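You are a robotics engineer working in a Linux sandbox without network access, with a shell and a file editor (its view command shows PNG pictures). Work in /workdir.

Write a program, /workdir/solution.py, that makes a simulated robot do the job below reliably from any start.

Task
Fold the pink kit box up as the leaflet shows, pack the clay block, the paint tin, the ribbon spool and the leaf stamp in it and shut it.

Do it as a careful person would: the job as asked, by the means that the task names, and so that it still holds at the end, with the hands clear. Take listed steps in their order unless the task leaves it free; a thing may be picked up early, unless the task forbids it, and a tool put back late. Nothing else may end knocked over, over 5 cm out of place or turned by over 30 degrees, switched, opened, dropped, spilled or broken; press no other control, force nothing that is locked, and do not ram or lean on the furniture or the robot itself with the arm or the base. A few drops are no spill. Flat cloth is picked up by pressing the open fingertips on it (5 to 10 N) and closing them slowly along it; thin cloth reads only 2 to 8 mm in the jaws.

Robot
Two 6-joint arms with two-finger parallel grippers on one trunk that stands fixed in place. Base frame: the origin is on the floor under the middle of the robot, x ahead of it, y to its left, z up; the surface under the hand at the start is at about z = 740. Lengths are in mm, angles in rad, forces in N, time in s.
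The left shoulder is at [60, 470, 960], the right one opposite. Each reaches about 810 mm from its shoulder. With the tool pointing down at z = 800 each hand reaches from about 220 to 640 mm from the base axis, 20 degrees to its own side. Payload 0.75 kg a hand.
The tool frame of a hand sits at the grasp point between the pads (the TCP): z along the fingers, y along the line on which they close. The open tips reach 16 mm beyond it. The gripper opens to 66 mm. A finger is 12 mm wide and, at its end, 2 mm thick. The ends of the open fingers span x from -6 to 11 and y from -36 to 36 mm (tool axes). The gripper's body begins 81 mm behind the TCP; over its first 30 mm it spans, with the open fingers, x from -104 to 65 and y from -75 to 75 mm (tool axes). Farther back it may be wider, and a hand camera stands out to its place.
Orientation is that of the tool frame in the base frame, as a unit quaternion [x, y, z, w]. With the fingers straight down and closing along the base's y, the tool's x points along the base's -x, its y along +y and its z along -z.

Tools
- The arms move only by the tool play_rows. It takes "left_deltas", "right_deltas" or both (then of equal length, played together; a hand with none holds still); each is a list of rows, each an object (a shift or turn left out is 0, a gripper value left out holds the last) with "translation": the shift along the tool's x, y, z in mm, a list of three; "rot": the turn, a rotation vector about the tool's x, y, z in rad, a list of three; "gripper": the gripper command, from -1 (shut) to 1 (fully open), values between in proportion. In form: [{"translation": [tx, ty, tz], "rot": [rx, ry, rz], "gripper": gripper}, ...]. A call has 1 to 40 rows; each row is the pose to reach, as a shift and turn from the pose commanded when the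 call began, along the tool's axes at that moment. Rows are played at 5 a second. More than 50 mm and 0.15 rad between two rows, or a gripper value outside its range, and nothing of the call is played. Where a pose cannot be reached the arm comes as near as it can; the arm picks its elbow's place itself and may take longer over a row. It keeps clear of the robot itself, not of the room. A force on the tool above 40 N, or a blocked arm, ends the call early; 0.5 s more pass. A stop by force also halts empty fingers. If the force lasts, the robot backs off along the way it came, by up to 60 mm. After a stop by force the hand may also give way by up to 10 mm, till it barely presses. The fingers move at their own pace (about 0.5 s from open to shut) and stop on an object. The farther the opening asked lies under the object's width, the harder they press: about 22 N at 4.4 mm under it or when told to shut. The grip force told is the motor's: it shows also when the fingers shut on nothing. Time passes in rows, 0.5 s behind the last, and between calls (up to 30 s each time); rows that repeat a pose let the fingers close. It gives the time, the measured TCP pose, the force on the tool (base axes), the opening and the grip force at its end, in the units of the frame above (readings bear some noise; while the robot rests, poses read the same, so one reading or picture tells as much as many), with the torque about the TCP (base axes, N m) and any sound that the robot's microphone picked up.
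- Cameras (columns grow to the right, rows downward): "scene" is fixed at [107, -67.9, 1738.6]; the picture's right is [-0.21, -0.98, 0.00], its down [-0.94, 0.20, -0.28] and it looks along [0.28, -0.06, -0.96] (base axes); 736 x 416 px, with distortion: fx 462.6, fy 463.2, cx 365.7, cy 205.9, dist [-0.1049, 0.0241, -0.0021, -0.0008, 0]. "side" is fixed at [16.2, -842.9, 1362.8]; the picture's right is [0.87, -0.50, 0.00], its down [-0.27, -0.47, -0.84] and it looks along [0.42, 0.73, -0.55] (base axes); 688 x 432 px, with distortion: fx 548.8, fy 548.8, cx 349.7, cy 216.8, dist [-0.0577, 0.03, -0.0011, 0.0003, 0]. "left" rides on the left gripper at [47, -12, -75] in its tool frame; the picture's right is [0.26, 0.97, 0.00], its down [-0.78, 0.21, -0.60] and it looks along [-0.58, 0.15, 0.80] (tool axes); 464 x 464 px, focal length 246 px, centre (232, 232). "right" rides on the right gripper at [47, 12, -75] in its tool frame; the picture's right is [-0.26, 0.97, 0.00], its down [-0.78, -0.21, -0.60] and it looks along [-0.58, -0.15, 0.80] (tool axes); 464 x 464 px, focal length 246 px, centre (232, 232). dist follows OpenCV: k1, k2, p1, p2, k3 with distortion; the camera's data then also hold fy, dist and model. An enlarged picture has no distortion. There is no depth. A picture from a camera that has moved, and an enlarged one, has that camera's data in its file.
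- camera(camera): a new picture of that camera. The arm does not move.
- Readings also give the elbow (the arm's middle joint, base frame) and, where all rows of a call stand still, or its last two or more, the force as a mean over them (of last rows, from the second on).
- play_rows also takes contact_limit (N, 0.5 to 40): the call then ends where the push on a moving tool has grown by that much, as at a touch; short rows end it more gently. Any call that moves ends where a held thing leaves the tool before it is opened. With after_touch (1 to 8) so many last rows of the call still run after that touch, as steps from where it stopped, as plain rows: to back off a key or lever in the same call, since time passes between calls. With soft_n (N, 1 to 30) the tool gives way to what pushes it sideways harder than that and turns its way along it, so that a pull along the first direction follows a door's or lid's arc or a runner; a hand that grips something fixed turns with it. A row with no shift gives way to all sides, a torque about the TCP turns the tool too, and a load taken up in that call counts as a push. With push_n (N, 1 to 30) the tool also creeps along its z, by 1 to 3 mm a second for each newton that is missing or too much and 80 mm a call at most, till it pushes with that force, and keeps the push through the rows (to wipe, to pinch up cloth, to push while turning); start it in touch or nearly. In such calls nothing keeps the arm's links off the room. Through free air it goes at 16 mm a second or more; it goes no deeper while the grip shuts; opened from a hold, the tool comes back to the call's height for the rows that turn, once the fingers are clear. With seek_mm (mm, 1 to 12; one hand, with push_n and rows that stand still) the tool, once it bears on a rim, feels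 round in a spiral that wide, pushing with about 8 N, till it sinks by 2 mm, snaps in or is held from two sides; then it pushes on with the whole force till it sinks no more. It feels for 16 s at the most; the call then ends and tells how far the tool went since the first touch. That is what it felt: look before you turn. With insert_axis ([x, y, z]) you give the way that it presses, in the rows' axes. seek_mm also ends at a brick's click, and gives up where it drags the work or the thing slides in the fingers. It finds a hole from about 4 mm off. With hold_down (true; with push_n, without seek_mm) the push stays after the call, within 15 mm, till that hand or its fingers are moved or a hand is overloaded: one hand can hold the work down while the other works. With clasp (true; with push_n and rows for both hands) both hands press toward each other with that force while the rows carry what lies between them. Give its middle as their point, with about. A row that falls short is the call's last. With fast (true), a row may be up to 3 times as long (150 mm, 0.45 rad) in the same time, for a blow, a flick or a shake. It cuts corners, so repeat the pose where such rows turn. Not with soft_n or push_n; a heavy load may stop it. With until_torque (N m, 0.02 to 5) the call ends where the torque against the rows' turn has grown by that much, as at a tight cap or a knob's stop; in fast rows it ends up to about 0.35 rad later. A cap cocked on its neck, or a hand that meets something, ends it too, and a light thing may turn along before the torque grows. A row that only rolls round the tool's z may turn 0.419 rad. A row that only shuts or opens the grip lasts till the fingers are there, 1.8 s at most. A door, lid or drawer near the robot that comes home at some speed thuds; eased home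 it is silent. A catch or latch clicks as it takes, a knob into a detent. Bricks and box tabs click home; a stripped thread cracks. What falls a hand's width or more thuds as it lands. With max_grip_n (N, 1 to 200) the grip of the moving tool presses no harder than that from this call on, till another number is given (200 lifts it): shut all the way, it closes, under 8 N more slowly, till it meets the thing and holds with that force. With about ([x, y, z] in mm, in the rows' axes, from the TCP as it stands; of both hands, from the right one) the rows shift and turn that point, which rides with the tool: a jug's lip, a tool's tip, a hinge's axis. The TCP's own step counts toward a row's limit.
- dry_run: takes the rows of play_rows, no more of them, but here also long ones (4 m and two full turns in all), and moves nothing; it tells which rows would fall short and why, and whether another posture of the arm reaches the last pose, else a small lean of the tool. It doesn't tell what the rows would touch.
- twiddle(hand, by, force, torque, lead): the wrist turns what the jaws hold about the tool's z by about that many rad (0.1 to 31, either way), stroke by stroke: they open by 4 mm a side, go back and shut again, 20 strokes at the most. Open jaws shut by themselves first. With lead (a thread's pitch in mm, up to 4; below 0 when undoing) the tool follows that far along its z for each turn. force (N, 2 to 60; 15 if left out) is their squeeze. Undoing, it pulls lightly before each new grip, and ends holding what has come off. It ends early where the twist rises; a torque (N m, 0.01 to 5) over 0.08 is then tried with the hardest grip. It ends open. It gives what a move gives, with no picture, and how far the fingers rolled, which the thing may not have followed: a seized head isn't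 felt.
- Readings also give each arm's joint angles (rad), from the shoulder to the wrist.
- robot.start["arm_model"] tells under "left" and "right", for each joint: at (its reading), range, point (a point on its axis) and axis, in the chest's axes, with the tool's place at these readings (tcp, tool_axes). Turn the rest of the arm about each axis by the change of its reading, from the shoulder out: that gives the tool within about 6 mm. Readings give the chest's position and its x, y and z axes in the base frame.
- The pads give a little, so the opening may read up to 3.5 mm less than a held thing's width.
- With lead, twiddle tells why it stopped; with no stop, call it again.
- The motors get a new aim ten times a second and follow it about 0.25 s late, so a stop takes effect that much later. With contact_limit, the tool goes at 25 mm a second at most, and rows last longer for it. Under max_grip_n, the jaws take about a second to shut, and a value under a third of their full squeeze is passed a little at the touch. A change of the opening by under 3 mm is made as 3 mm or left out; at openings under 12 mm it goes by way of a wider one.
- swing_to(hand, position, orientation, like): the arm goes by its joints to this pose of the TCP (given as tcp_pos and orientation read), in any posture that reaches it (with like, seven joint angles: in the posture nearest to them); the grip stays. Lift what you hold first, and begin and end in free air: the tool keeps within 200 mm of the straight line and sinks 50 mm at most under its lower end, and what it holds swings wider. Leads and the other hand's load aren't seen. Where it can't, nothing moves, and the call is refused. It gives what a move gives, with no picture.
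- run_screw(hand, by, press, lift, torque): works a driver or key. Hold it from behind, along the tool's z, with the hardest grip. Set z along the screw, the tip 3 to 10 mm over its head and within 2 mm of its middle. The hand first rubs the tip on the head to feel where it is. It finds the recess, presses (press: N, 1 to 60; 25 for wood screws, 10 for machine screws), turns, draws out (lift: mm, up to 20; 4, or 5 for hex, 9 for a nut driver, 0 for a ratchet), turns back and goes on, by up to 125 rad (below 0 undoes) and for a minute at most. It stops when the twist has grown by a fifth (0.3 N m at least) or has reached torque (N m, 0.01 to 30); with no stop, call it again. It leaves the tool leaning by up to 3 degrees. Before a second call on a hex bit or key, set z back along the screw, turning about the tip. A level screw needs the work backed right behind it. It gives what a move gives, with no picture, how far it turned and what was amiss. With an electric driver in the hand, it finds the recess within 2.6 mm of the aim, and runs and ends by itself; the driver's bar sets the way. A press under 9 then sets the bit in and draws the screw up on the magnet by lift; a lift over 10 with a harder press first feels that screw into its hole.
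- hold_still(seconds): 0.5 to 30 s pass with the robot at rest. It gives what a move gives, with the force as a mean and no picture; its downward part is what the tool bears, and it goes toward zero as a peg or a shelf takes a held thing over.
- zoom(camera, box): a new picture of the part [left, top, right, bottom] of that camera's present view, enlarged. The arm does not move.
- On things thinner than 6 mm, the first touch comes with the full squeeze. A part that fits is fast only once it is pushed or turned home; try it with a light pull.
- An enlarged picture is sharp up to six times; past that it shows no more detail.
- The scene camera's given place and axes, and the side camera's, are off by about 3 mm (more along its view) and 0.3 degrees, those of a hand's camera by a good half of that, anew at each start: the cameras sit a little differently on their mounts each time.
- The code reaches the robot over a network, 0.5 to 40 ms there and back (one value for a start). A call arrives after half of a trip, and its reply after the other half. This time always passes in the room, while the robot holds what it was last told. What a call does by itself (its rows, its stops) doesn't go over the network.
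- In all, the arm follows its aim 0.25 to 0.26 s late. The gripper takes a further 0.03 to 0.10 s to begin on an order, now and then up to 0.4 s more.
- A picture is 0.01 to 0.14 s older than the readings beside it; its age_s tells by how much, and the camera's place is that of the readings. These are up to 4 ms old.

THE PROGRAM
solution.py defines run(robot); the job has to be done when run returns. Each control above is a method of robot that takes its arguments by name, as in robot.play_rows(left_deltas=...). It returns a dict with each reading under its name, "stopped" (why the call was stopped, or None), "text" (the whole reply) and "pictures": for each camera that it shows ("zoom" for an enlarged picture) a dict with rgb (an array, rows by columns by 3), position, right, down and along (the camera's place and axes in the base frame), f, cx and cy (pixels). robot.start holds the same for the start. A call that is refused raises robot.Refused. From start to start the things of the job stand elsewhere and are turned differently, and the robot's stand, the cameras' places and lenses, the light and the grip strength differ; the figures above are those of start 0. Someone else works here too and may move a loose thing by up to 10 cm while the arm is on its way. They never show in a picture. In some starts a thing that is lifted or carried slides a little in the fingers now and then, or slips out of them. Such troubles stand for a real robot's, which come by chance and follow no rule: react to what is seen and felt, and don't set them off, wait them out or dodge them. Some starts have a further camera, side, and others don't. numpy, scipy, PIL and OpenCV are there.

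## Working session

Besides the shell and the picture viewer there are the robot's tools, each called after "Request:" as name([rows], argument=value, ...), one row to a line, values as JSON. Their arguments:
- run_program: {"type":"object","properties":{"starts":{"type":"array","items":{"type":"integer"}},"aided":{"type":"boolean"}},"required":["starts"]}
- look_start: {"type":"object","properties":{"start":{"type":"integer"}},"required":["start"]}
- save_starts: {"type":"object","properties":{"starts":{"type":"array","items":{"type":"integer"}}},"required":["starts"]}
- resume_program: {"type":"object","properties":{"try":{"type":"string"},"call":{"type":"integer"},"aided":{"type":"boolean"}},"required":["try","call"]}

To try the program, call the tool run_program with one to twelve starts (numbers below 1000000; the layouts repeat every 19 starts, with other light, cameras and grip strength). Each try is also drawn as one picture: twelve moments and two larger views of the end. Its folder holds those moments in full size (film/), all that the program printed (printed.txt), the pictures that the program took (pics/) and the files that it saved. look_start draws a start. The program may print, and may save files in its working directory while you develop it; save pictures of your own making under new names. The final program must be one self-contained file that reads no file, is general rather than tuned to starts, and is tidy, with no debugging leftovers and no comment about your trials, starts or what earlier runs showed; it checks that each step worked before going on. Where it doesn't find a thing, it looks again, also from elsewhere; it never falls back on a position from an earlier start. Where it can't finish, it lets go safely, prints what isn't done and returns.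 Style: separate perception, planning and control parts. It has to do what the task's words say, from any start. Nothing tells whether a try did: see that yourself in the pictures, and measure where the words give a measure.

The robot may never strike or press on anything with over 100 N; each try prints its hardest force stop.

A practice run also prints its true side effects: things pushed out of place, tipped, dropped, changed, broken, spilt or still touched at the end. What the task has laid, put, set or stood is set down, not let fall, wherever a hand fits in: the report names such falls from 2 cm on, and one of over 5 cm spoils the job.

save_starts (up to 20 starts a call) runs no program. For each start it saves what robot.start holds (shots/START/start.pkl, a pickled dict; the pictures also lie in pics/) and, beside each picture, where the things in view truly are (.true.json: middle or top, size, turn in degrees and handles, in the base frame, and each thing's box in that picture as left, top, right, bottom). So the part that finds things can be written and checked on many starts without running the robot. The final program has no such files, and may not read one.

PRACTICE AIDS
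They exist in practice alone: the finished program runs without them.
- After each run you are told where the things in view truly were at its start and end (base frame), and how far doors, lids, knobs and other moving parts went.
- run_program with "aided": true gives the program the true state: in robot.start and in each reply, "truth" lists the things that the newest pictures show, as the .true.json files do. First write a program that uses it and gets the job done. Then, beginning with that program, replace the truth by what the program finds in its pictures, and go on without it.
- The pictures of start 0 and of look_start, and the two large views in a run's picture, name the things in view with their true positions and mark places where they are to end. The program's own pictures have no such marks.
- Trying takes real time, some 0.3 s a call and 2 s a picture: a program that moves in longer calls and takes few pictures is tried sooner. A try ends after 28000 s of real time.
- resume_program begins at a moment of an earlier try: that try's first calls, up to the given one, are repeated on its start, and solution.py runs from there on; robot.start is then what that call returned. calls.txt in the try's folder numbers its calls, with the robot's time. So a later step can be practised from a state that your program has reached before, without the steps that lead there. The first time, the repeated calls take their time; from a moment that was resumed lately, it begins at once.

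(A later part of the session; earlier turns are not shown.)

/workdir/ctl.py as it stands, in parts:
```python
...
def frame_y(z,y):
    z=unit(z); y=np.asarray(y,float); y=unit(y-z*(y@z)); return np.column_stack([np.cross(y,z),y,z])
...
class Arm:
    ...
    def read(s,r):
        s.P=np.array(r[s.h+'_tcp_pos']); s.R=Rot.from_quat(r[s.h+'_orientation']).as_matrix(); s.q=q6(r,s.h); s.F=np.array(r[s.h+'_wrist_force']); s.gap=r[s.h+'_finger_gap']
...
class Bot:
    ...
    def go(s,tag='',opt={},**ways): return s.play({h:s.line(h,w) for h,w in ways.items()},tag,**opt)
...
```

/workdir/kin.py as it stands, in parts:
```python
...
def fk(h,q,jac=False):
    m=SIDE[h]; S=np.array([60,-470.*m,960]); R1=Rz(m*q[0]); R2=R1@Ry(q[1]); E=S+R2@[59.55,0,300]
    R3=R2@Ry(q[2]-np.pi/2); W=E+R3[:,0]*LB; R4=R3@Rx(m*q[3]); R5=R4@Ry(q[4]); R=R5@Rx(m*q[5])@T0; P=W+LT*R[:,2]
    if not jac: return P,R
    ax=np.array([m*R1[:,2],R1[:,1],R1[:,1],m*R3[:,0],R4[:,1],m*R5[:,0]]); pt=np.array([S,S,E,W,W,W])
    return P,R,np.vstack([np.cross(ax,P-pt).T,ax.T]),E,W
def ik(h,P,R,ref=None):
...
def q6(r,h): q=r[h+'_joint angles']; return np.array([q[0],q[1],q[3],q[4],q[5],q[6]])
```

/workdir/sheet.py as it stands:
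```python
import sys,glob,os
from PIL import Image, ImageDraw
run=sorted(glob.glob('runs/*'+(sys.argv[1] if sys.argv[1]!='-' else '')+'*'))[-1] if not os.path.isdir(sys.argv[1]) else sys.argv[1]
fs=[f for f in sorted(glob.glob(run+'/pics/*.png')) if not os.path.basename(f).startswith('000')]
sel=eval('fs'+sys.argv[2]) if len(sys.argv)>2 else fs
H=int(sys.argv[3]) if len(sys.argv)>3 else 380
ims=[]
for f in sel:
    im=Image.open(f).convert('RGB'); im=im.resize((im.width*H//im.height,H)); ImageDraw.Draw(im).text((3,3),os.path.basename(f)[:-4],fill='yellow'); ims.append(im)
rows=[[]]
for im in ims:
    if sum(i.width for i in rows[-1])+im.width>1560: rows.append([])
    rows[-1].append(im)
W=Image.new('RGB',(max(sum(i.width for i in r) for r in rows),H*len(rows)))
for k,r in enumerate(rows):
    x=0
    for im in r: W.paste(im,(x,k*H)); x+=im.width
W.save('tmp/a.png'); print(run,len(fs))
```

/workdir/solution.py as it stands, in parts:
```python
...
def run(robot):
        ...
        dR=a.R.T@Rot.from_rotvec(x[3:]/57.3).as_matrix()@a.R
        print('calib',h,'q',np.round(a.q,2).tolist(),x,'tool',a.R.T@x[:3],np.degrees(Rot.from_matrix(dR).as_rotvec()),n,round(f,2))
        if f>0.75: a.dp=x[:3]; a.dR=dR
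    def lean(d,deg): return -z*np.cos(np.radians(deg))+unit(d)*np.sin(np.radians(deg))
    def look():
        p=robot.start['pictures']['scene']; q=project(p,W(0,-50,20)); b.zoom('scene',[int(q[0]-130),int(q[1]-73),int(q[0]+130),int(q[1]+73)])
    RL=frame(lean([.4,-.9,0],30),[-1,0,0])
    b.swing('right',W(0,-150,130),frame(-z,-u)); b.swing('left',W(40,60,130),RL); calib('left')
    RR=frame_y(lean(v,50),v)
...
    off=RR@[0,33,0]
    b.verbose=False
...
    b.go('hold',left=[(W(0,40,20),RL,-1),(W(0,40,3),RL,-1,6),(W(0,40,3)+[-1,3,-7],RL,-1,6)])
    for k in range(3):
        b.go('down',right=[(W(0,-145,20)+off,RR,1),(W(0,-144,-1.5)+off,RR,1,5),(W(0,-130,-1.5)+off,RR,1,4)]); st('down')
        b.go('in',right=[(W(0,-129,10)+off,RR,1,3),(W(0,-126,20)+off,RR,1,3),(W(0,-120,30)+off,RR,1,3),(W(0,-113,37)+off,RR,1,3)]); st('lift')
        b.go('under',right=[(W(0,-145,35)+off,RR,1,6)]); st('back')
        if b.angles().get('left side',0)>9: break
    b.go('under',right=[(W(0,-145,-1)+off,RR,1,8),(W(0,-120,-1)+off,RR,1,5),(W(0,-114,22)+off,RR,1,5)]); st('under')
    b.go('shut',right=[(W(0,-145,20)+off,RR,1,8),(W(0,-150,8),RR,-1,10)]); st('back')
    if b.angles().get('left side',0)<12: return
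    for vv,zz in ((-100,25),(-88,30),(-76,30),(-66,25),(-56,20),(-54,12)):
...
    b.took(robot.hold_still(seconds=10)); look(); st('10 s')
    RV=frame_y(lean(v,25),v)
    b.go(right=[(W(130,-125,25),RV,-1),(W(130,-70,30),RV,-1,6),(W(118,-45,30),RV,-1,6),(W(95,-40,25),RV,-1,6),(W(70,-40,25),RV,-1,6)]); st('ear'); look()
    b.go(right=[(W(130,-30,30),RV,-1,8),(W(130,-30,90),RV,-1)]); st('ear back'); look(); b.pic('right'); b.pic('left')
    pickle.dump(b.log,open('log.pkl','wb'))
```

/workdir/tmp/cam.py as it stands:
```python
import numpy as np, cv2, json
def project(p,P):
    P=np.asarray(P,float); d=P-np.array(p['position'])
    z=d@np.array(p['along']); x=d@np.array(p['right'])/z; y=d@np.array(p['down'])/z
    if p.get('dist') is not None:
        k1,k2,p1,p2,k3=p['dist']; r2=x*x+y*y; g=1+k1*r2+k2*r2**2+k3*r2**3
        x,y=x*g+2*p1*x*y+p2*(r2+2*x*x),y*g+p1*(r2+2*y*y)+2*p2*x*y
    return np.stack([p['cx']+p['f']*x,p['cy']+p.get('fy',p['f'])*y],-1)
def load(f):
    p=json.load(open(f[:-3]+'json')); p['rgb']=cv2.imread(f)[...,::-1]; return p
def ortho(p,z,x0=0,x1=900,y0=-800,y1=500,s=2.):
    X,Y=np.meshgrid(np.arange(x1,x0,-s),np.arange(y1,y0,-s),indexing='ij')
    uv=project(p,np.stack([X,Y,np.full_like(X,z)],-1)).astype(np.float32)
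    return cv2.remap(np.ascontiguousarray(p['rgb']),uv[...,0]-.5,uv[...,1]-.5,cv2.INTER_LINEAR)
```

Request:
run_program(starts=[12], aided=true)

```text
start 12: the program ran to its end; ended at 38 s after 17 calls; force stops 0; side effects: kit box is still touched; kit leaflet is still touched; picture: runs/013_start12/film.png
truly, at the start (base frame, mm): pink kit box middle [298.0, -121.0, 741.0], turned 138.0 degrees; clay block middle [452.0, 87.0, 749.0], turned -83.0 degrees; pink kit box inside top [297.0, -122.0, 743.0], turned 138.0 degrees; paint tin middle [582.0, 45.0, 749.0], turned -165.0 degrees; ribbon spool middle [550.0, -205.0, 749.0], turned -110.0 degrees; leaf stamp middle [603.0, -141.0, 749.0], turned -82.0 degrees; pink kit box right front ear middle [295.0, 40.0, 741.0], turned to -0.0 degrees (shut 90.0, open 0.0); pink kit box inner wall middle [413.0, 5.0, 741.0], turned to 0.0 degrees (shut 90.0, open 0.0); pink kit box wall top middle [394.0, -15.0, 741.0], turned to -0.0 degrees (shut 90.0, open 0.0); pink kit box front wall middle [376.0, -35.0, 741.0], turned to -0.0 degrees (shut 90.0, open 0.0); pink kit box right side middle [216.0, -47.0, 741.0], turned to 0.0 degrees (shut 90.0, open 0.0); pink kit box left front ear middle [459.0, -108.0, 741.0], turned to -0.0 degrees (shut 90.0, open 0.0); pink kit box left side middle [381.0, -195.0, 741.0], turned to 0.0 degrees (shut 90.0, open 0.0); pink kit box back wall middle [221.0, -207.0, 741.0], turned to -0.0 degrees (shut 90.0, open 0.0); pink kit box left back ear middle [303.0, -281.0, 741.0], turned to 0.0 degrees (shut 90.0, open 0.0); pink kit box lid middle [147.0, -289.0, 741.0], turned to 0.0 degrees (shut 90.0, open 0.0)
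truly, at the end (base frame, mm): pink kit box middle [297.0, -123.0, 741.0], turned 137.0 degrees; clay block middle [452.0, 87.0, 749.0], turned -83.0 degrees; pink kit box inside top [296.0, -124.0, 743.0], turned 137.0 degrees; paint tin middle [582.0, 45.0, 749.0], turned -165.0 degrees; ribbon spool middle [550.0, -205.0, 749.0], turned -110.0 degrees; leaf stamp middle [603.0, -141.0, 749.0], turned -82.0 degrees; pink kit box left side middle [379.0, -198.0, 742.0], turned to 0.8 degrees (shut 90.0, open 0.0); pink kit box right side middle [216.0, -48.0, 742.0], turned to 0.0 degrees (shut 90.0, open 0.0); pink kit box front wall middle [376.0, -37.0, 741.0], turned to 0.0 degrees (shut 90.0, open 0.0); pink kit box left front ear middle [458.0, -111.0, 742.0], turned to -0.0 degrees (shut 90.0, open 0.0); pink kit box right front ear middle [295.0, 39.0, 742.0], turned to 0.0 degrees (shut 90.0, open 0.0); pink kit box back wall middle [219.0, -208.0, 741.0], turned to 0.0 degrees (shut 90.0, open 0.0); pink kit box left back ear middle [301.0, -282.0, 742.0], turned to 0.0 degrees (shut 90.0, open 0.0); pink kit box wall top middle [394.0, -17.0, 742.0], turned to -0.0 degrees (shut 90.0, open 0.0); pink kit box inner wall middle [412.0, 3.0, 742.0], turned to -0.0 degrees (shut 90.0, open 0.0); pink kit box lid middle [144.0, -289.0, 742.0], turned to -0.0 degrees (shut 90.0, open 0.0)
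truly, parts that move: pink kit box right front ear turns from 90 (shut) to 0 (open) degrees: -0 at the start, -0 to -0 on the way, 0 at the end; pink kit box inner wall turns from 90 (shut) to 0 (open) degrees: 0 at the start, 0 to 0 on the way, -0 at the end; pink kit box wall top turns from 90 (shut) to 0 (open) degrees: -0 at the start, -0 to -0 on the way, -0 at the end; pink kit box front wall turns from 90 (shut) to 0 (open) degrees: -0 at the start, -0 to -0 on the way, 0 at the end; pink kit box right side turns from 90 (shut) to 0 (open) degrees: 0 at the start, 0 to 0 on the way, 0 at the end; pink kit box left front ear turns from 90 (shut) to 0 (open) degrees: -0 at the start, -0 to -0 on the way, -0 at the end; pink kit box left side turns from 90 (shut) to 0 (open) degrees: 0 at the start, 0 to 0.8 on the way, 0.8 at the end; pink kit box back wall turns from 90 (shut) to 0 (open) degrees: -0 at the start, -0 to -0 on the way, 0 at the end
2 swing r err [ 1.8  2.8 10.9]
3 swing l err [ 1.7  1.  -8.9]
calib left q [1.17, 0.51, 1.56, -0.01, 0.57, 1.22] [-0.1 -2.6  2.7 -1.9  2.4  4.4] tool [-0.1 -3.6 -1.2] [ 0.8  0.1 -5.2] 773 0.94
6  l err [-0.  -1.  -0.5] F [-2.9  7.4  2.1] gap 66.0
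6  r err [ 0.9 -0.2  0.7] F [-7.9 -1.5  1.5] gap 66.0
calib right q [0.34, 0.73, 1.51, 0.74, 1.46, -0.8] [-2.6 -0.5 -1.4  0.3 -1.7 -0.4] tool [ 2.1 -0.   2.1] [ 1.1 -1.2 -0.7] 615 0.91
down [ 2.2 -5.5  4.1] [ 7.3 -7.3 -1.2] ([299.0, -122.0, 741.0], 138.0, 0)
lift [ 0.4 -0.5  0. ] [ 7.9 -3.9 -3.9] ([298.0, -123.0, 741.0], 138.0, 0)
back [-0.2 -1.1 -0.2] [-7.3  4.1  2.2] ([298.0, -123.0, 741.0], 138.0, 0)
down [ 2.2 -5.4  4. ] [ 6.5 -6.9 -1.8] ([298.0, -123.0, 741.0], 138.0, 0)
lift [ 0.6 -0.5 -0.2] [ 7.6 -3.  -3.7] ([298.0, -123.0, 741.0], 138.0, 0)
back [-0.4 -1.1 -0.6] [-7.8  4.4  2.7] ([298.0, -123.0, 741.0], 138.0, 0)
down [ 2.5 -6.7  4.2] [ 5.2 -7.8  0.4] ([298.0, -123.0, 741.0], 138.0, 0)
lift [ 1.1 -0.6  1. ] [ 6.  -3.8 -4.1] ([298.0, -123.0, 741.0], 138.0, 0)
back [-0.2 -1.3 -0.8] [-7.4  5.4  2. ] ([298.0, -123.0, 741.0], 138.0, 0)
under [-0.1 -0.8  0.5] [ 6.3 -3.2 -4.5] ([297.0, -123.0, 741.0], 137.0, 0)
back [-0.1 -0.1  0.9] [-7.   6.1  6.7] ([297.0, -123.0, 741.0], 137.0, 0)
```

```bash
cd /workdir; head -c -1400 $(ls -d runs/* | tail -1)/printed.txt | tail -n +7; python3 sheet.py - "[2:]"
```

```text
Traceback (most recent call last):
    fh = fp.fileno()
         ^^^^^^^^^
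AttributeError: '_idat' object has no attribute 'fileno'

During handling of the above exception, another exception occurred:

Traceback (most recent call last):
  File "/workdir/sheet.py", line 18, in <module>
    W.save('tmp/a.png'); print(run,len(fs))
    ~~~~~~^^^^^^^^^^^^^
ValueError: cannot write empty image
```

```bash
cd /workdir; python3 - <<'E'
s=open('solution.py').read()
s=s.replace("RR=frame_y(lean(v,50),v)","RR=frame_y(lean(v,35),v)")
s=s.replace("(W(0,-144,-1.5)+off,RR,1,5),(W(0,-130,-1.5)+off,RR,1,4)]); st('down')","(W(0,-144,-1.5)+off,RR,1,5),(W(0,-121,-1.5)+off,RR,1,4)]); st('down')")
s=s.replace("(W(0,-129,10)+off,RR,1,3),(W(0,-126,20)+off,RR,1,3),(W(0,-120,30)+off,RR,1,3),(W(0,-113,37)+off,RR,1,3)","(W(0,-123,10)+off,RR,1,4),(W(0,-121,20)+off,RR,1,5),(W(0,-116,28)+off,RR,1,5)")
s=s.replace("b.go('under',right=[(W(0,-145,35)+off,RR,1,6)])","b.go('under',right=[(W(0,-145,28)+off,RR,1,6)])")
s=s.replace("(W(0,-145,-1)+off,RR,1,8),(W(0,-120,-1)+off,RR,1,5),(W(0,-114,22)+off,RR,1,5)","(W(0,-145,0)+off,RR,1,8),(W(0,-116,0)+off,RR,1,5),(W(0,-112,22)+off,RR,1,5)")
s=s.replace("    for vv,zz","    RR=frame_y(lean(v,45),v)\n    for vv,zz")
open('solution.py','w').write(s)
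E
```

```text
(no output)
```

Request:
run_program(starts=[7], aided=true)

```text
start 7: the program ran to its end; ended at 34 s after 17 calls; force stops 0; side effects: kit box is still touched; picture: runs/014_start7/film.png
truly, at the start (base frame, mm): pink kit box middle [286.0, -116.0, 741.0], turned 118.0 degrees; clay block middle [396.0, 90.0, 749.0], turned -16.0 degrees; pink kit box inside top [285.0, -117.0, 743.0], turned 118.0 degrees; paint tin middle [514.0, -10.0, 749.0], turned -152.0 degrees; ribbon spool middle [568.0, -139.0, 749.0], turned -172.0 degrees; leaf stamp middle [624.0, -59.0, 749.0], turned -100.0 degrees; pink kit box left side middle [338.0, -214.0, 741.0], turned to 0.0 degrees (shut 90.0, open 0.0); pink kit box left front ear middle [442.0, -159.0, 741.0], turned to -0.0 degrees (shut 90.0, open 0.0); pink kit box left back ear middle [236.0, -268.0, 741.0], turned to 0.0 degrees (shut 90.0, open 0.0); pink kit box front wall middle [389.0, -62.0, 741.0], turned to -0.0 degrees (shut 90.0, open 0.0); pink kit box wall top middle [413.0, -49.0, 741.0], turned to -0.0 degrees (shut 90.0, open 0.0); leaflet middle [577.0, -365.0, 873.0], turned -131.0 degrees; pink kit box inner wall middle [437.0, -37.0, 741.0], turned to 0.0 degrees (shut 90.0, open 0.0); pink kit box back wall middle [184.0, -170.0, 741.0], turned to -0.0 degrees (shut 90.0, open 0.0); pink kit box right side middle [235.0, -18.0, 741.0], turned to 0.0 degrees (shut 90.0, open 0.0); pink kit box right front ear middle [339.0, 37.0, 741.0], turned to -0.0 degrees (shut 90.0, open 0.0)
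truly, at the end (base frame, mm): pink kit box middle [286.0, -116.0, 741.0], turned 118.0 degrees; clay block middle [396.0, 90.0, 749.0], turned -16.0 degrees; pink kit box inside top [285.0, -117.0, 743.0], turned 118.0 degrees; paint tin middle [514.0, -10.0, 749.0], turned -152.0 degrees; ribbon spool middle [568.0, -139.0, 749.0], turned -172.0 degrees; leaf stamp middle [624.0, -59.0, 749.0], turned -100.0 degrees; pink kit box left side middle [338.0, -214.0, 741.0], turned to 0.0 degrees (shut 90.0, open 0.0); pink kit box right side middle [234.0, -18.0, 742.0], turned to 0.1 degrees (shut 90.0, open 0.0); pink kit box front wall middle [389.0, -62.0, 742.0], turned to 0.0 degrees (shut 90.0, open 0.0); pink kit box left front ear middle [442.0, -159.0, 742.0], turned to 0.0 degrees (shut 90.0, open 0.0); pink kit box back wall middle [184.0, -171.0, 741.0], turned to 0.0 degrees (shut 90.0, open 0.0); pink kit box left back ear middle [236.0, -268.0, 742.0], turned to 0.0 degrees (shut 90.0, open 0.0); pink kit box right front ear middle [338.0, 36.0, 742.0], turned to 0.0 degrees (shut 90.0, open 0.0); pink kit box wall top middle [413.0, -49.0, 742.0], turned to -0.0 degrees (shut 90.0, open 0.0); pink kit box inner wall middle [437.0, -37.0, 742.0], turned to -0.0 degrees (shut 90.0, open 0.0); pink kit box lid middle [86.0, -222.0, 742.0], turned to -0.0 degrees (shut 90.0, open 0.0)
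truly, parts that move: pink kit box left side turns from 90 (shut) to 0 (open) degrees: 0 at the start, 0 to 0.1 on the way, 0 at the end; pink kit box left front ear turns from 90 (shut) to 0 (open) degrees: -0 at the start, -0 to -0 on the way, 0 at the end; pink kit box left back ear turns from 90 (shut) to 0 (open) degrees: 0 at the start, 0 to 0 on the way, 0 at the end; pink kit box front wall turns from 90 (shut) to 0 (open) degrees: -0 at the start, -0 to -0 on the way, 0 at the end; pink kit box wall top turns from 90 (shut) to 0 (open) degrees: -0 at the start, -0 to -0 on the way, -0 at the end; pink kit box inner wall turns from 90 (shut) to 0 (open) degrees: 0 at the start, 0 to 0 on the way, -0 at the end; pink kit box back wall turns from 90 (shut) to 0 (open) degrees: -0 at the start, -0 to -0 on the way, 0 at the end; pink kit box right side turns from 90 (shut) to 0 (open) degrees: 0 at the start, 0 to 0.1 on the way, 0.1 at the end
1 swing r err [2.1 3.4 9.3]
3 swing l err [ 2.3 -1.7 13.9]
calib left q [1.14, 0.47, 1.56, 0.01, 0.58, 1.18] [-6.8 -7.9  4.8 -2.9  0.3  2.8] tool [ 6.6 -9.2 -1.8] [ 2.3 -1.1 -3.2] 401 0.87
5  l err [-1.6 -1.8 -0.5] F [-3.2  8.1  2. ] gap 65.9
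5  r err [ 0.5 -1.   0.8] F [1.3 0.9 2.3] gap 65.9
calib right q [0.39, 0.38, 2.01, 0.75, 0.98, -0.61] [-7.6 -0.2 -7.8 -3.3 -1.1  6. ] tool [ 6.8 -1.6  8.4] [ 3.4  3.9 -4.6] 236 0.98
down [  1.8 -17.    1.3] [ -0.8 -19.    7.1] ([287.0, -117.0, 741.0], 118.0, 0)
lift [-2.5 -0.2 -2.1] [ 3.6 -0.8 -6. ] ([287.0, -117.0, 741.0], 118.0, 0)
back [ 1.3 -0.5  1.3] [-4.9  2.1  1. ] ([287.0, -117.0, 741.0], 118.0, 0)
down [  2.9 -16.6   1.4] [  0.2 -17.2   4.3] ([287.0, -117.0, 741.0], 118.0, 0)
lift [-1.7 -0.9 -0.9] [ 5.  -1.2 -4.3] ([286.0, -117.0, 741.0], 118.0, 0)
back [ 2.5 -1.2  0.8] [-5.8  2.1  2.4] ([286.0, -117.0, 741.0], 118.0, 0)
down [  2.9 -16.2   1.4] [  0.3 -17.1   4.9] ([286.0, -117.0, 741.0], 118.0, 0)
lift [-2.  -0.6 -1.7] [ 4.4 -1.2 -4.2] ([286.0, -117.0, 741.0], 118.0, 0)
back [ 0.6 -0.6  1.3] [-4.   1.8  2. ] ([286.0, -117.0, 741.0], 118.0, 0)
under [-1.9 -1.1 -1.1] [ 4.4 -1.3 -5.2] ([286.0, -116.0, 741.0], 118.0, 0)
back [ 2.5 -1.1  0.7] [-3.7  1.7  1.8] ([286.0, -116.0, 741.0], 118.0, 0)
```

```bash
cd /workdir; head -c -1400 $(ls -d runs/* | tail -1)/printed.txt ; python3 sheet.py - "[1:]"
```

```text
runs/014_start7 2
```

```bash
cd /workdir; cat > tmp/an3.py <<'E'
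import sys,glob,pickle; sys.path.insert(0,'.')
from kin import *
from scipy.optimize import least_squares
np.set_printoptions(precision=2,suppress=True,linewidth=220)
log=pickle.load(open('runs/008_start12/log.pkl','rb'))
for h in('right','left'):
  L=[l for l in log if l['h']==h]; E=[];JJ=[];WW=[]
  for i,l in enumerate(L):
    q=q6(l,h); P,R,J,_,_=fk(h,q,True); qc=ik(h,*l['cmd'],ref=q); J[:3]/=1000
    E.append(qc-q); JJ.append(J); WW.append(np.r_[l[h+'_wrist_force'],l[h+'_moment']])
  E=np.array(E);JJ=np.array(JJ);WW=np.array(WW)
  m=np.arange(len(E))>53
  A=np.c_[E[m]*1000,np.ones(m.sum())]; c=np.linalg.lstsq(A,WW[m],rcond=None)[0]; print(h); print(c.T*10, np.std(A@c-WW[m],0)); print(JJ[m][5])
  def model(x):
    K=np.exp(x[:6]); tau=-K*(E-x[6:12]/1000); w=np.exp(x[12:18]); lam=np.r_[0,0,0,1,1,1]*np.exp(x[18])
    Jw=JJ*w; return np.linalg.solve(Jw@Jw.transpose(0,2,1)+np.diag(lam),(Jw@(tau*w)[...,None]))[...,0]
  f=lambda x:np.r_[((model(x)-WW)/[1,1,1,.05,.05,.05]).ravel(),x[12:18]*.3]
  r=least_squares(f,np.r_[np.log([100,200,200,20,30,10]),0,-20,-6,0,0,0,np.zeros(6),-1],loss='soft_l1')
  print('K',np.exp(r.x[:6]),'off',r.x[6:12],'w',np.exp(r.x[12:]),np.std(model(r.x)-WW,0))
E
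python3 tmp/an3.py
```

```text
right
[[  1.37  -1.56   3.84   0.38   0.62  -1.03 -12.7 ]
 [  0.16  -1.45   3.61  -0.29   0.51  -1.17 -11.26]
 [  0.25   1.14   1.56   0.89  -0.22   0.24  25.23]
 [ -0.03   0.    -0.03  -0.12   0.19   0.02   0.22]
 [  0.01  -0.01   0.05   0.25  -0.16   0.07  -0.29]
 [  0.01  -0.     0.01   0.06  -0.05   0.03  -0.08]] [0.81 0.72 0.55 0.04 0.04 0.02]
[[-0.32 -0.07 -0.26 -0.1  -0.16  0.  ]
 [ 0.31 -0.06 -0.23  0.13 -0.12 -0.  ]
 [ 0.   -0.44 -0.28  0.02 -0.02 -0.  ]
 [ 0.   -0.67 -0.67  0.64 -0.6  -0.01]
 [ 0.    0.74  0.74  0.58  0.79  0.18]
 [ 1.    0.    0.   -0.51  0.15 -0.98]]
K [    0.32    30.59   152.67     0.   13381.97  6580.76] off [ 0.91 -8.17 -0.23  2.4  -8.56 -3.56] w [   0.44    0.     64.82    0.      0.      1.38 8526.91] [1.88 1.62 1.59 0.12 0.13 0.05]
left
[[-0.84 -0.8   3.57  0.44  0.41  1.31  0.4 ]
 [ 1.6   1.27 -4.92 -1.45  0.31 -1.31 10.35]
 [-1.47  1.15  1.86 -0.18  0.24  0.83 31.56]
 [-0.12  0.02  0.06  0.08 -0.21  0.07 -0.15]
 [-0.07  0.01  0.04 -0.05 -0.16  0.08  0.37]
 [ 0.02 -0.   -0.01 -0.04  0.02 -0.04  0.02]] [0.77 1.02 0.53 0.04 0.04 0.02]
[[-0.44 -0.05 -0.18 -0.12 -0.12  0.  ]
 [-0.28  0.08  0.27 -0.09  0.15  0.  ]
 [ 0.   -0.52 -0.32  0.01 -0.05 -0.  ]
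 [-0.    0.82  0.82 -0.51  0.79 -0.08]
 [-0.    0.57  0.57  0.74  0.6   0.26]
 [-1.    0.    0.    0.45 -0.09  0.96]]Traceback (most recent call last):
  File "/workdir/tmp/an3.py", line 18, in <module>
    r=least_squares(f,np.r_[np.log([100,200,200,20,30,10]),0,-20,-6,0,0,0,np.zeros(6),-1],loss='soft_l1')
    return func(*args, **kwargs)
    result = trf(vector_fun.fun, vector_fun.jac, x0, f0, J0, lb, ub, ftol, xtol,
                 gtol, max_nfev, x_scale, loss_function, tr_solver,
                 tr_options.copy(), verbose, callback=callback_wrapped)
    return trf_no_bounds(
        fun, jac, x0, f0, J0, ftol, xtol, gtol, max_nfev, x_scale,
        loss_function, tr_solver, tr_options, verbose, callback=callback)
    f_new = fun(x_new)
    self._update_fun()
    ~~~~~~~~~~~~~~~~^^
    self.f = self.fun_wrapped(xp_copy(self.x))
             ~~~~~~~~~~~~~~~~^^^^^^^^^^^^^^^^^
    return np.atleast_1d(self.fun(x))
                         ~~~~~~~~^^^
    return self.f(x, *self.args, **self.kwargs)
           ~~~~~~^^^^^^^^^^^^^^^^^^^^^^^^^^^^^^
  File "/workdir/tmp/an3.py", line 17, in <lambda>
    f=lambda x:np.r_[((model(x)-WW)/[1,1,1,.05,.05,.05]).ravel(),x[12:18]*.3]
                       ~~~~~^^^
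  File "/workdir/tmp/an3.py", line 16, in model
    Jw=JJ*w; return np.linalg.solve(Jw@Jw.transpose(0,2,1)+np.diag(lam),(Jw@(tau*w)[...,None]))[...,0]
                    ~~~~~~~~~~~~~~~^^^^^^^^^^^^^^^^^^^^^^^^^^^^^^^^^^^^^^^^^^^^^^^^^^^^^^^^^^^^
    r = gufunc(a, b, signature=signature)
    raise LinAlgError("Singular matrix")
numpy.linalg.LinAlgError: Singular matrix
```

```bash
cd /workdir; cat > tmp/an4.py <<'E'
import sys,glob,pickle; sys.path.insert(0,'.')
from kin import *
np.set_printoptions(precision=1,suppress=True,linewidth=220)
log=pickle.load(open('runs/011_start12/log.pkl','rb'))
def row(l,h,ref):
    q=q6(l,h); P,R,J,_,_=fk(h,q,True); J[:3]/=1000
    dF=np.r_[l[h+'_wrist_force'],l[h+'_moment']]-np.r_[ref[h+'_wrist_force'],ref[h+'_moment']]
    print(h,l['time'],'dq',(q-l['qd'][h])*1e3,'dF',dF[:3],np.round(dF[3:],2).tolist(),'tau*10',10*J.T@dF)
row(log[3],'left',log[2])
for i in (4,5): row(log[i],'right',log[2])
for i in (6,7,8,9): row(log[i],'right',log[10])
log=pickle.load(open('runs/012_start12/log.pkl','rb'))
row(log[3],'left',log[2]); row(log[7],'right',log[5])
E
python3 tmp/an4.py
```

```text
left 7.7 dq [  2.2 -10.1 -11.4  -3.5   5.9   7. ] dF [-0.6  4.1  8.3] [-0.03, 0.03, -0.1] tau*10 [ -5.4 -42.3 -14.1  -1.3  -1.5  -0.7]
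right 9.4 dq [-0.6 -7.8 -1.6  3.3 -4.7 -2.7] dF [-0.3 -0.5  7.7] [-0.24, 0.05, 0.23] tau*10 [  1.4 -29.6  -8.4   3.6  10.8   0.2]
right 10.2 dq [ -0.6 -10.5  -0.2   2.9  -2.2   1.6] dF [-3.6 -4.  10.7] [-0.37, -0.03, 0.09] tau*10 [ -3.4 -34.5   1.1  -0.7  19.1   1.4]
right 11.7 dq [-15.5 -10.2  -6.   -7.2  -3.1  -1.1] dF [ 5.6 -5.8  1.8] [-0.23, -0.06, -0.03] tau*10 [-34.8 -13.2 -13.5  -7.1  -6.1   1.2]
right 12.8 dq [-15.5  -3.   -1.6 -10.3  -7.4  -5.2] dF [ 6.5 -4.7 -2.9] [-0.1, -0.4, -0.25] tau*10 [-35.5   0.4 -14.4  -8.1 -17.    0.1]
right 14.1 dq [-18.9   2.7  -4.6 -17.4  -8.8  -0. ] dF [ 5.6 -5.6 -4.5] [-0.11, -0.47, -0.29] tau*10 [-36.5   8.5  -8.6 -11.7 -17.9   0.1]
right 15.9 dq [-35.1  -5.8  -6.1 -30.2 -11.3   6. ] dF [  9.1 -11.    0.5] [-0.41, -0.27, 0.08] tau*10 [-59.9 -10.5 -17.3 -18.6 -13.    0.4]
left 7.9 dq [ 1.9 -8.3 -3.1 -8.9 -5.4  8.7] dF [ 3.9 -6.4 11. ] [-0.04, 0.04, -0.11] tau*10 [ -7.3 -80.5 -63.4  -2.6 -23.5  -0.7]
right 18.2 dq [-34.5  -8.8  -4.  -20.9 -13.8  -2. ] dF [ 9.1 -8.6 -0.2] [-0.3, -0.35, 0.05] tau*10 [-52.7 -10.4 -20.2 -14.4 -15.2  -0.4]
```

```bash
cd /workdir; ls; cat ctl.py; cat solution.py
```

```text
__pycache__
ctl.py
kin.py
lib0.py
pics
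runs
sheet.py
shots
solution.py
start0
tmp
import numpy as np, pickle
from scipy.spatial.transform import Rotation as Rot
from kin import *
np.set_printoptions(precision=1,suppress=True,linewidth=200)
def unit(v): v=np.asarray(v,float); return v/np.linalg.norm(v)
def frame(z,x):
    z=unit(z); x=np.asarray(x,float); x=unit(x-z*(x@z)); return np.column_stack([x,np.cross(z,x),z])
def frame_y(z,y):
    z=unit(z); y=np.asarray(y,float); y=unit(y-z*(y@z)); return np.column_stack([np.cross(y,z),y,z])
TIP=np.array([3,0,16.])
def band(h,q):
    reach=59.55*np.cos(q[1])+300*np.sin(q[1])+300*np.sin(q[1]+q[2])
    lo=np.array([-4,-(9+.077*reach),-16,-5,-6.5,-6]); hi=np.array([3,-4,3.5,5,6.5,6]); return lo/1e3,hi/1e3
def slerp(R0,R1,t): return R0@Rot.from_rotvec(Rot.from_matrix(R0.T@R1).as_rotvec()*t).as_matrix()
class Arm:
    def __init__(s,h,r):
        s.h=h; s.read(r); s.dp=np.zeros(3); s.dR=np.eye(3); s.grip=1.
        lo,hi=band(h,s.q); s.qc=s.q+(lo+hi)/2*0; s.cmd=(s.P.copy(),frame([0,0,-1],[-1,0,0])); s.qd=s.q.copy(); s.lag=np.zeros(6); s.trim=np.zeros(6); s.aim=s.true()
    def read(s,r):
        s.P=np.array(r[s.h+'_tcp_pos']); s.R=Rot.from_quat(r[s.h+'_orientation']).as_matrix(); s.q=q6(r,s.h); s.F=np.array(r[s.h+'_wrist_force']); s.gap=r[s.h+'_finger_gap']
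    def true(s): return s.P+s.dp,s.R@s.dR
    def tip(s): P,R=s.true(); return P+R@TIP
    def rows(s,poses):
        out=[]; p0,R0=s.cmd; prev=s.cmd
        for P,R,g in poses:
            q=ik(s.h,P-s.dp,R@s.dR.T,s.qd)
            if q is None: raise RuntimeError(f'{s.h} unreachable {P}')
            lo,hi=band(s.h,q); d=q-s.qd; w=np.clip(d/0.002,-1,1)
            s.lag=np.clip(s.lag+np.where(w>0,w*(hi-s.lag),-w*(lo-s.lag)),lo,hi); s.qd=q
            s.qc=q+s.lag+s.trim; Pc,Rc=fk(s.h,s.qc)
            row={'translation':(R0.T@(Pc-p0)).tolist(),'rot':Rot.from_matrix(R0.T@Rc).as_rotvec().tolist()}
            if g is not None: row['gripper']=float(g); s.grip=g
            out.append(row); s.cmd=(Pc,Rc); s.aim=(P,R)
        return out
class Bot:
    def __init__(s,robot):
        s.r=robot; s.last=robot.start; s.arm={h:Arm(h,s.last) for h in('left','right')}; s.log=[]; s.verbose=True
    def took(s,r):
        s.last=r
        if 'left_tcp_pos' not in r: return r
        for a in s.arm.values(): a.read(r)
        s.log.append(dict(cmd={h:a.qc.copy() for h,a in s.arm.items()},qd={h:a.qd.copy() for h,a in s.arm.items()},**{k:v for k,v in r.items() if k not in('pictures',)}))
        return r
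    def play(s,paths,tag='',**opt):
        n=max(map(len,paths.values()))
        paths={h:p+[p[-1]]*(n-len(p)) for h,p in paths.items()}
        for i in range(0,n,40):
            r=s.took(s.r.play_rows(**{h+'_deltas':s.arm[h].rows(p[i:i+40]) for h,p in paths.items()},**opt))
            extra=[l for l in r['text'].split('\n') if not l.startswith(('left_','right_','chest','time','left joints','right joints'))]
            if extra: print('   !!',extra)
        if s.verbose:
            for h in paths:
                a=s.arm[h]; print(f"{r['time']:.0f} {tag} {h[0]} err",a.true()[0]-a.aim[0],'F',a.F,'gap',a.gap)
        return r
    def line(s,h,way,step=25,rstep=0.11):
        """way: list of (tip, R, grip[, step])"""
        P,R=s.arm[h].aim; T=P+R@TIP; out=[]
        for w in way:
            T1,R1,g=w[:3]; st=w[3] if len(w)>3 else step; T1=np.asarray(T1,float)
            n=int(max(1,np.ceil(np.linalg.norm(T1-T)/st),np.ceil(Rot.from_matrix(R.T@R1).magnitude()/rstep)))
            for i in range(1,n+1):
                Ri=slerp(R,R1,i/n); out.append((T+(T1-T)*i/n-Ri@TIP,Ri,g))
            T,R=T1,R1
        return out
    def go(s,tag='',opt={},**ways): return s.play({h:s.line(h,w) for h,w in ways.items()},tag,**opt)
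    def pic(s,cam): return s.took(s.r.camera(camera=cam))['pictures'][cam]
    def zoom(s,cam,box): return s.took(s.r.zoom(camera=cam,box=box))['pictures']['zoom']
    def truth(s): return {t['name'].replace('pink kit box ','').replace('pink kit ',''):t for t in s.last.get('truth',[])}
    def angles(s):
        T=s.truth(); return {k:t['now'] for k,t in T.items() if abs(t.get('now',0))>1}|{'box':(T['box']['centre'],T['box']['yaw'],T['box']['tilt']) if 'box' in T else None}
    def swing(s,h,tip,R,like=None):
        a=s.arm[h]; P=np.asarray(tip,float)-R@TIP; q=ik(h,P-a.dp,R@a.dR.T,a.q); lo,hi=band(h,q)
        a.lag=(lo+hi)/2; a.qd=q; a.qc=q+a.lag+a.trim; a.cmd=fk(h,a.qc); a.aim=(P,R); qq=a.qc.tolist()
        r=s.took(s.r.swing_to(hand=h,position=a.cmd[0].tolist(),orientation=Rot.from_matrix(a.cmd[1]).as_quat().tolist(),like=qq[:2]+[0]+qq[2:]))
        a.lag=np.clip(a.qc-a.trim-a.q,lo,hi); a.qd=a.qc-a.trim-a.lag
        print(f"{r['time']:.0f} swing {h[0]} err",a.true()[0]-a.aim[0])
import sys; sys.path.insert(0,'/workdir'); sys.path.insert(0,'/workdir/tmp')
from ctl import *
from cam import project
import flat
def run(robot):
    b=Bot(robot); T=b.truth(); c=np.array(T['box']['centre']); c[2]=740; yaw=T['box']['yaw']
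    B=Rz(np.radians(yaw-90)); u,v,z=B.T; W=lambda *p:c+B@np.array(p,float)
    def calib(h):
        a=b.arm[h]; p=b.pic(h); x,n,f,m=flat.fit(p,c,yaw,a.P)
        dR=a.R.T@Rot.from_rotvec(x[3:]/57.3).as_matrix()@a.R
        print('calib',h,'q',np.round(a.q,2).tolist(),x,'tool',a.R.T@x[:3],np.degrees(Rot.from_matrix(dR).as_rotvec()),n,round(f,2))
        if f>0.75: a.dp=x[:3]; a.dR=dR
    def lean(d,deg): return -z*np.cos(np.radians(deg))+unit(d)*np.sin(np.radians(deg))
    def look():
        p=robot.start['pictures']['scene']; q=project(p,W(0,-50,20)); b.zoom('scene',[int(q[0]-130),int(q[1]-73),int(q[0]+130),int(q[1]+73)])
    RL=frame(lean([.4,-.9,0],30),[-1,0,0])
    b.swing('right',W(0,-150,130),frame(-z,-u)); b.swing('left',W(40,60,130),RL); calib('left')
    RR=frame_y(lean(v,35),v)
    b.go(left=[(W(30,40,60),RL,1)],right=[(W(0,-120,80),RR,1)]); calib('right')
    off=RR@[0,33,0]
    b.verbose=False
    def st(tag): a=b.arm['right']; print(tag,B.T@(a.true()[0]-a.aim[0]),B.T@a.F,*b.angles().values())
    b.go('hold',left=[(W(0,40,20),RL,-1),(W(0,40,3),RL,-1,6),(W(0,40,3)+[-1,3,-7],RL,-1,6)])
    for k in range(3):
        b.go('down',right=[(W(0,-145,20)+off,RR,1),(W(0,-144,-1.5)+off,RR,1,5),(W(0,-121,-1.5)+off,RR,1,4)]); st('down')
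        b.go('in',right=[(W(0,-123,10)+off,RR,1,4),(W(0,-121,20)+off,RR,1,5),(W(0,-116,28)+off,RR,1,5)]); st('lift')
        b.go('under',right=[(W(0,-145,28)+off,RR,1,6)]); st('back')
        if b.angles().get('left side',0)>9: break
    b.go('under',right=[(W(0,-145,0)+off,RR,1,8),(W(0,-116,0)+off,RR,1,5),(W(0,-112,22)+off,RR,1,5)]); st('under')
    b.go('shut',right=[(W(0,-145,20)+off,RR,1,8),(W(0,-150,8),RR,-1,10)]); st('back')
    if b.angles().get('left side',0)<12: return
    RR=frame_y(lean(v,45),v)
    for vv,zz in ((-100,25),(-88,30),(-76,30),(-66,25),(-56,20),(-54,12)):
        b.go('push',right=[(W(0,-135,6),RR,-1,8),(W(0,-120,6),RR,-1,8),(W(0,-100,25),RR,-1,8),(W(0,min(vv,-76),max(zz,min(30,zz+10)) if vv>-100 else zz),RR,-1,6),(W(0,vv,zz),RR,-1,4)]); st('push')
        b.go('back',right=[(W(0,min(vv,-76),30),RR,-1,8),(W(0,-140,20),RR,-1,10)]); st('  back')
    b.took(robot.hold_still(seconds=10)); look(); st('10 s')
    RV=frame_y(lean(v,25),v)
    b.go(right=[(W(130,-125,25),RV,-1),(W(130,-70,30),RV,-1,6),(W(118,-45,30),RV,-1,6),(W(95,-40,25),RV,-1,6),(W(70,-40,25),RV,-1,6)]); st('ear'); look()
    b.go(right=[(W(130,-30,30),RV,-1,8),(W(130,-30,90),RV,-1)]); st('ear back'); look(); b.pic('right'); b.pic('left')
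    pickle.dump(b.log,open('log.pkl','wb'))
```

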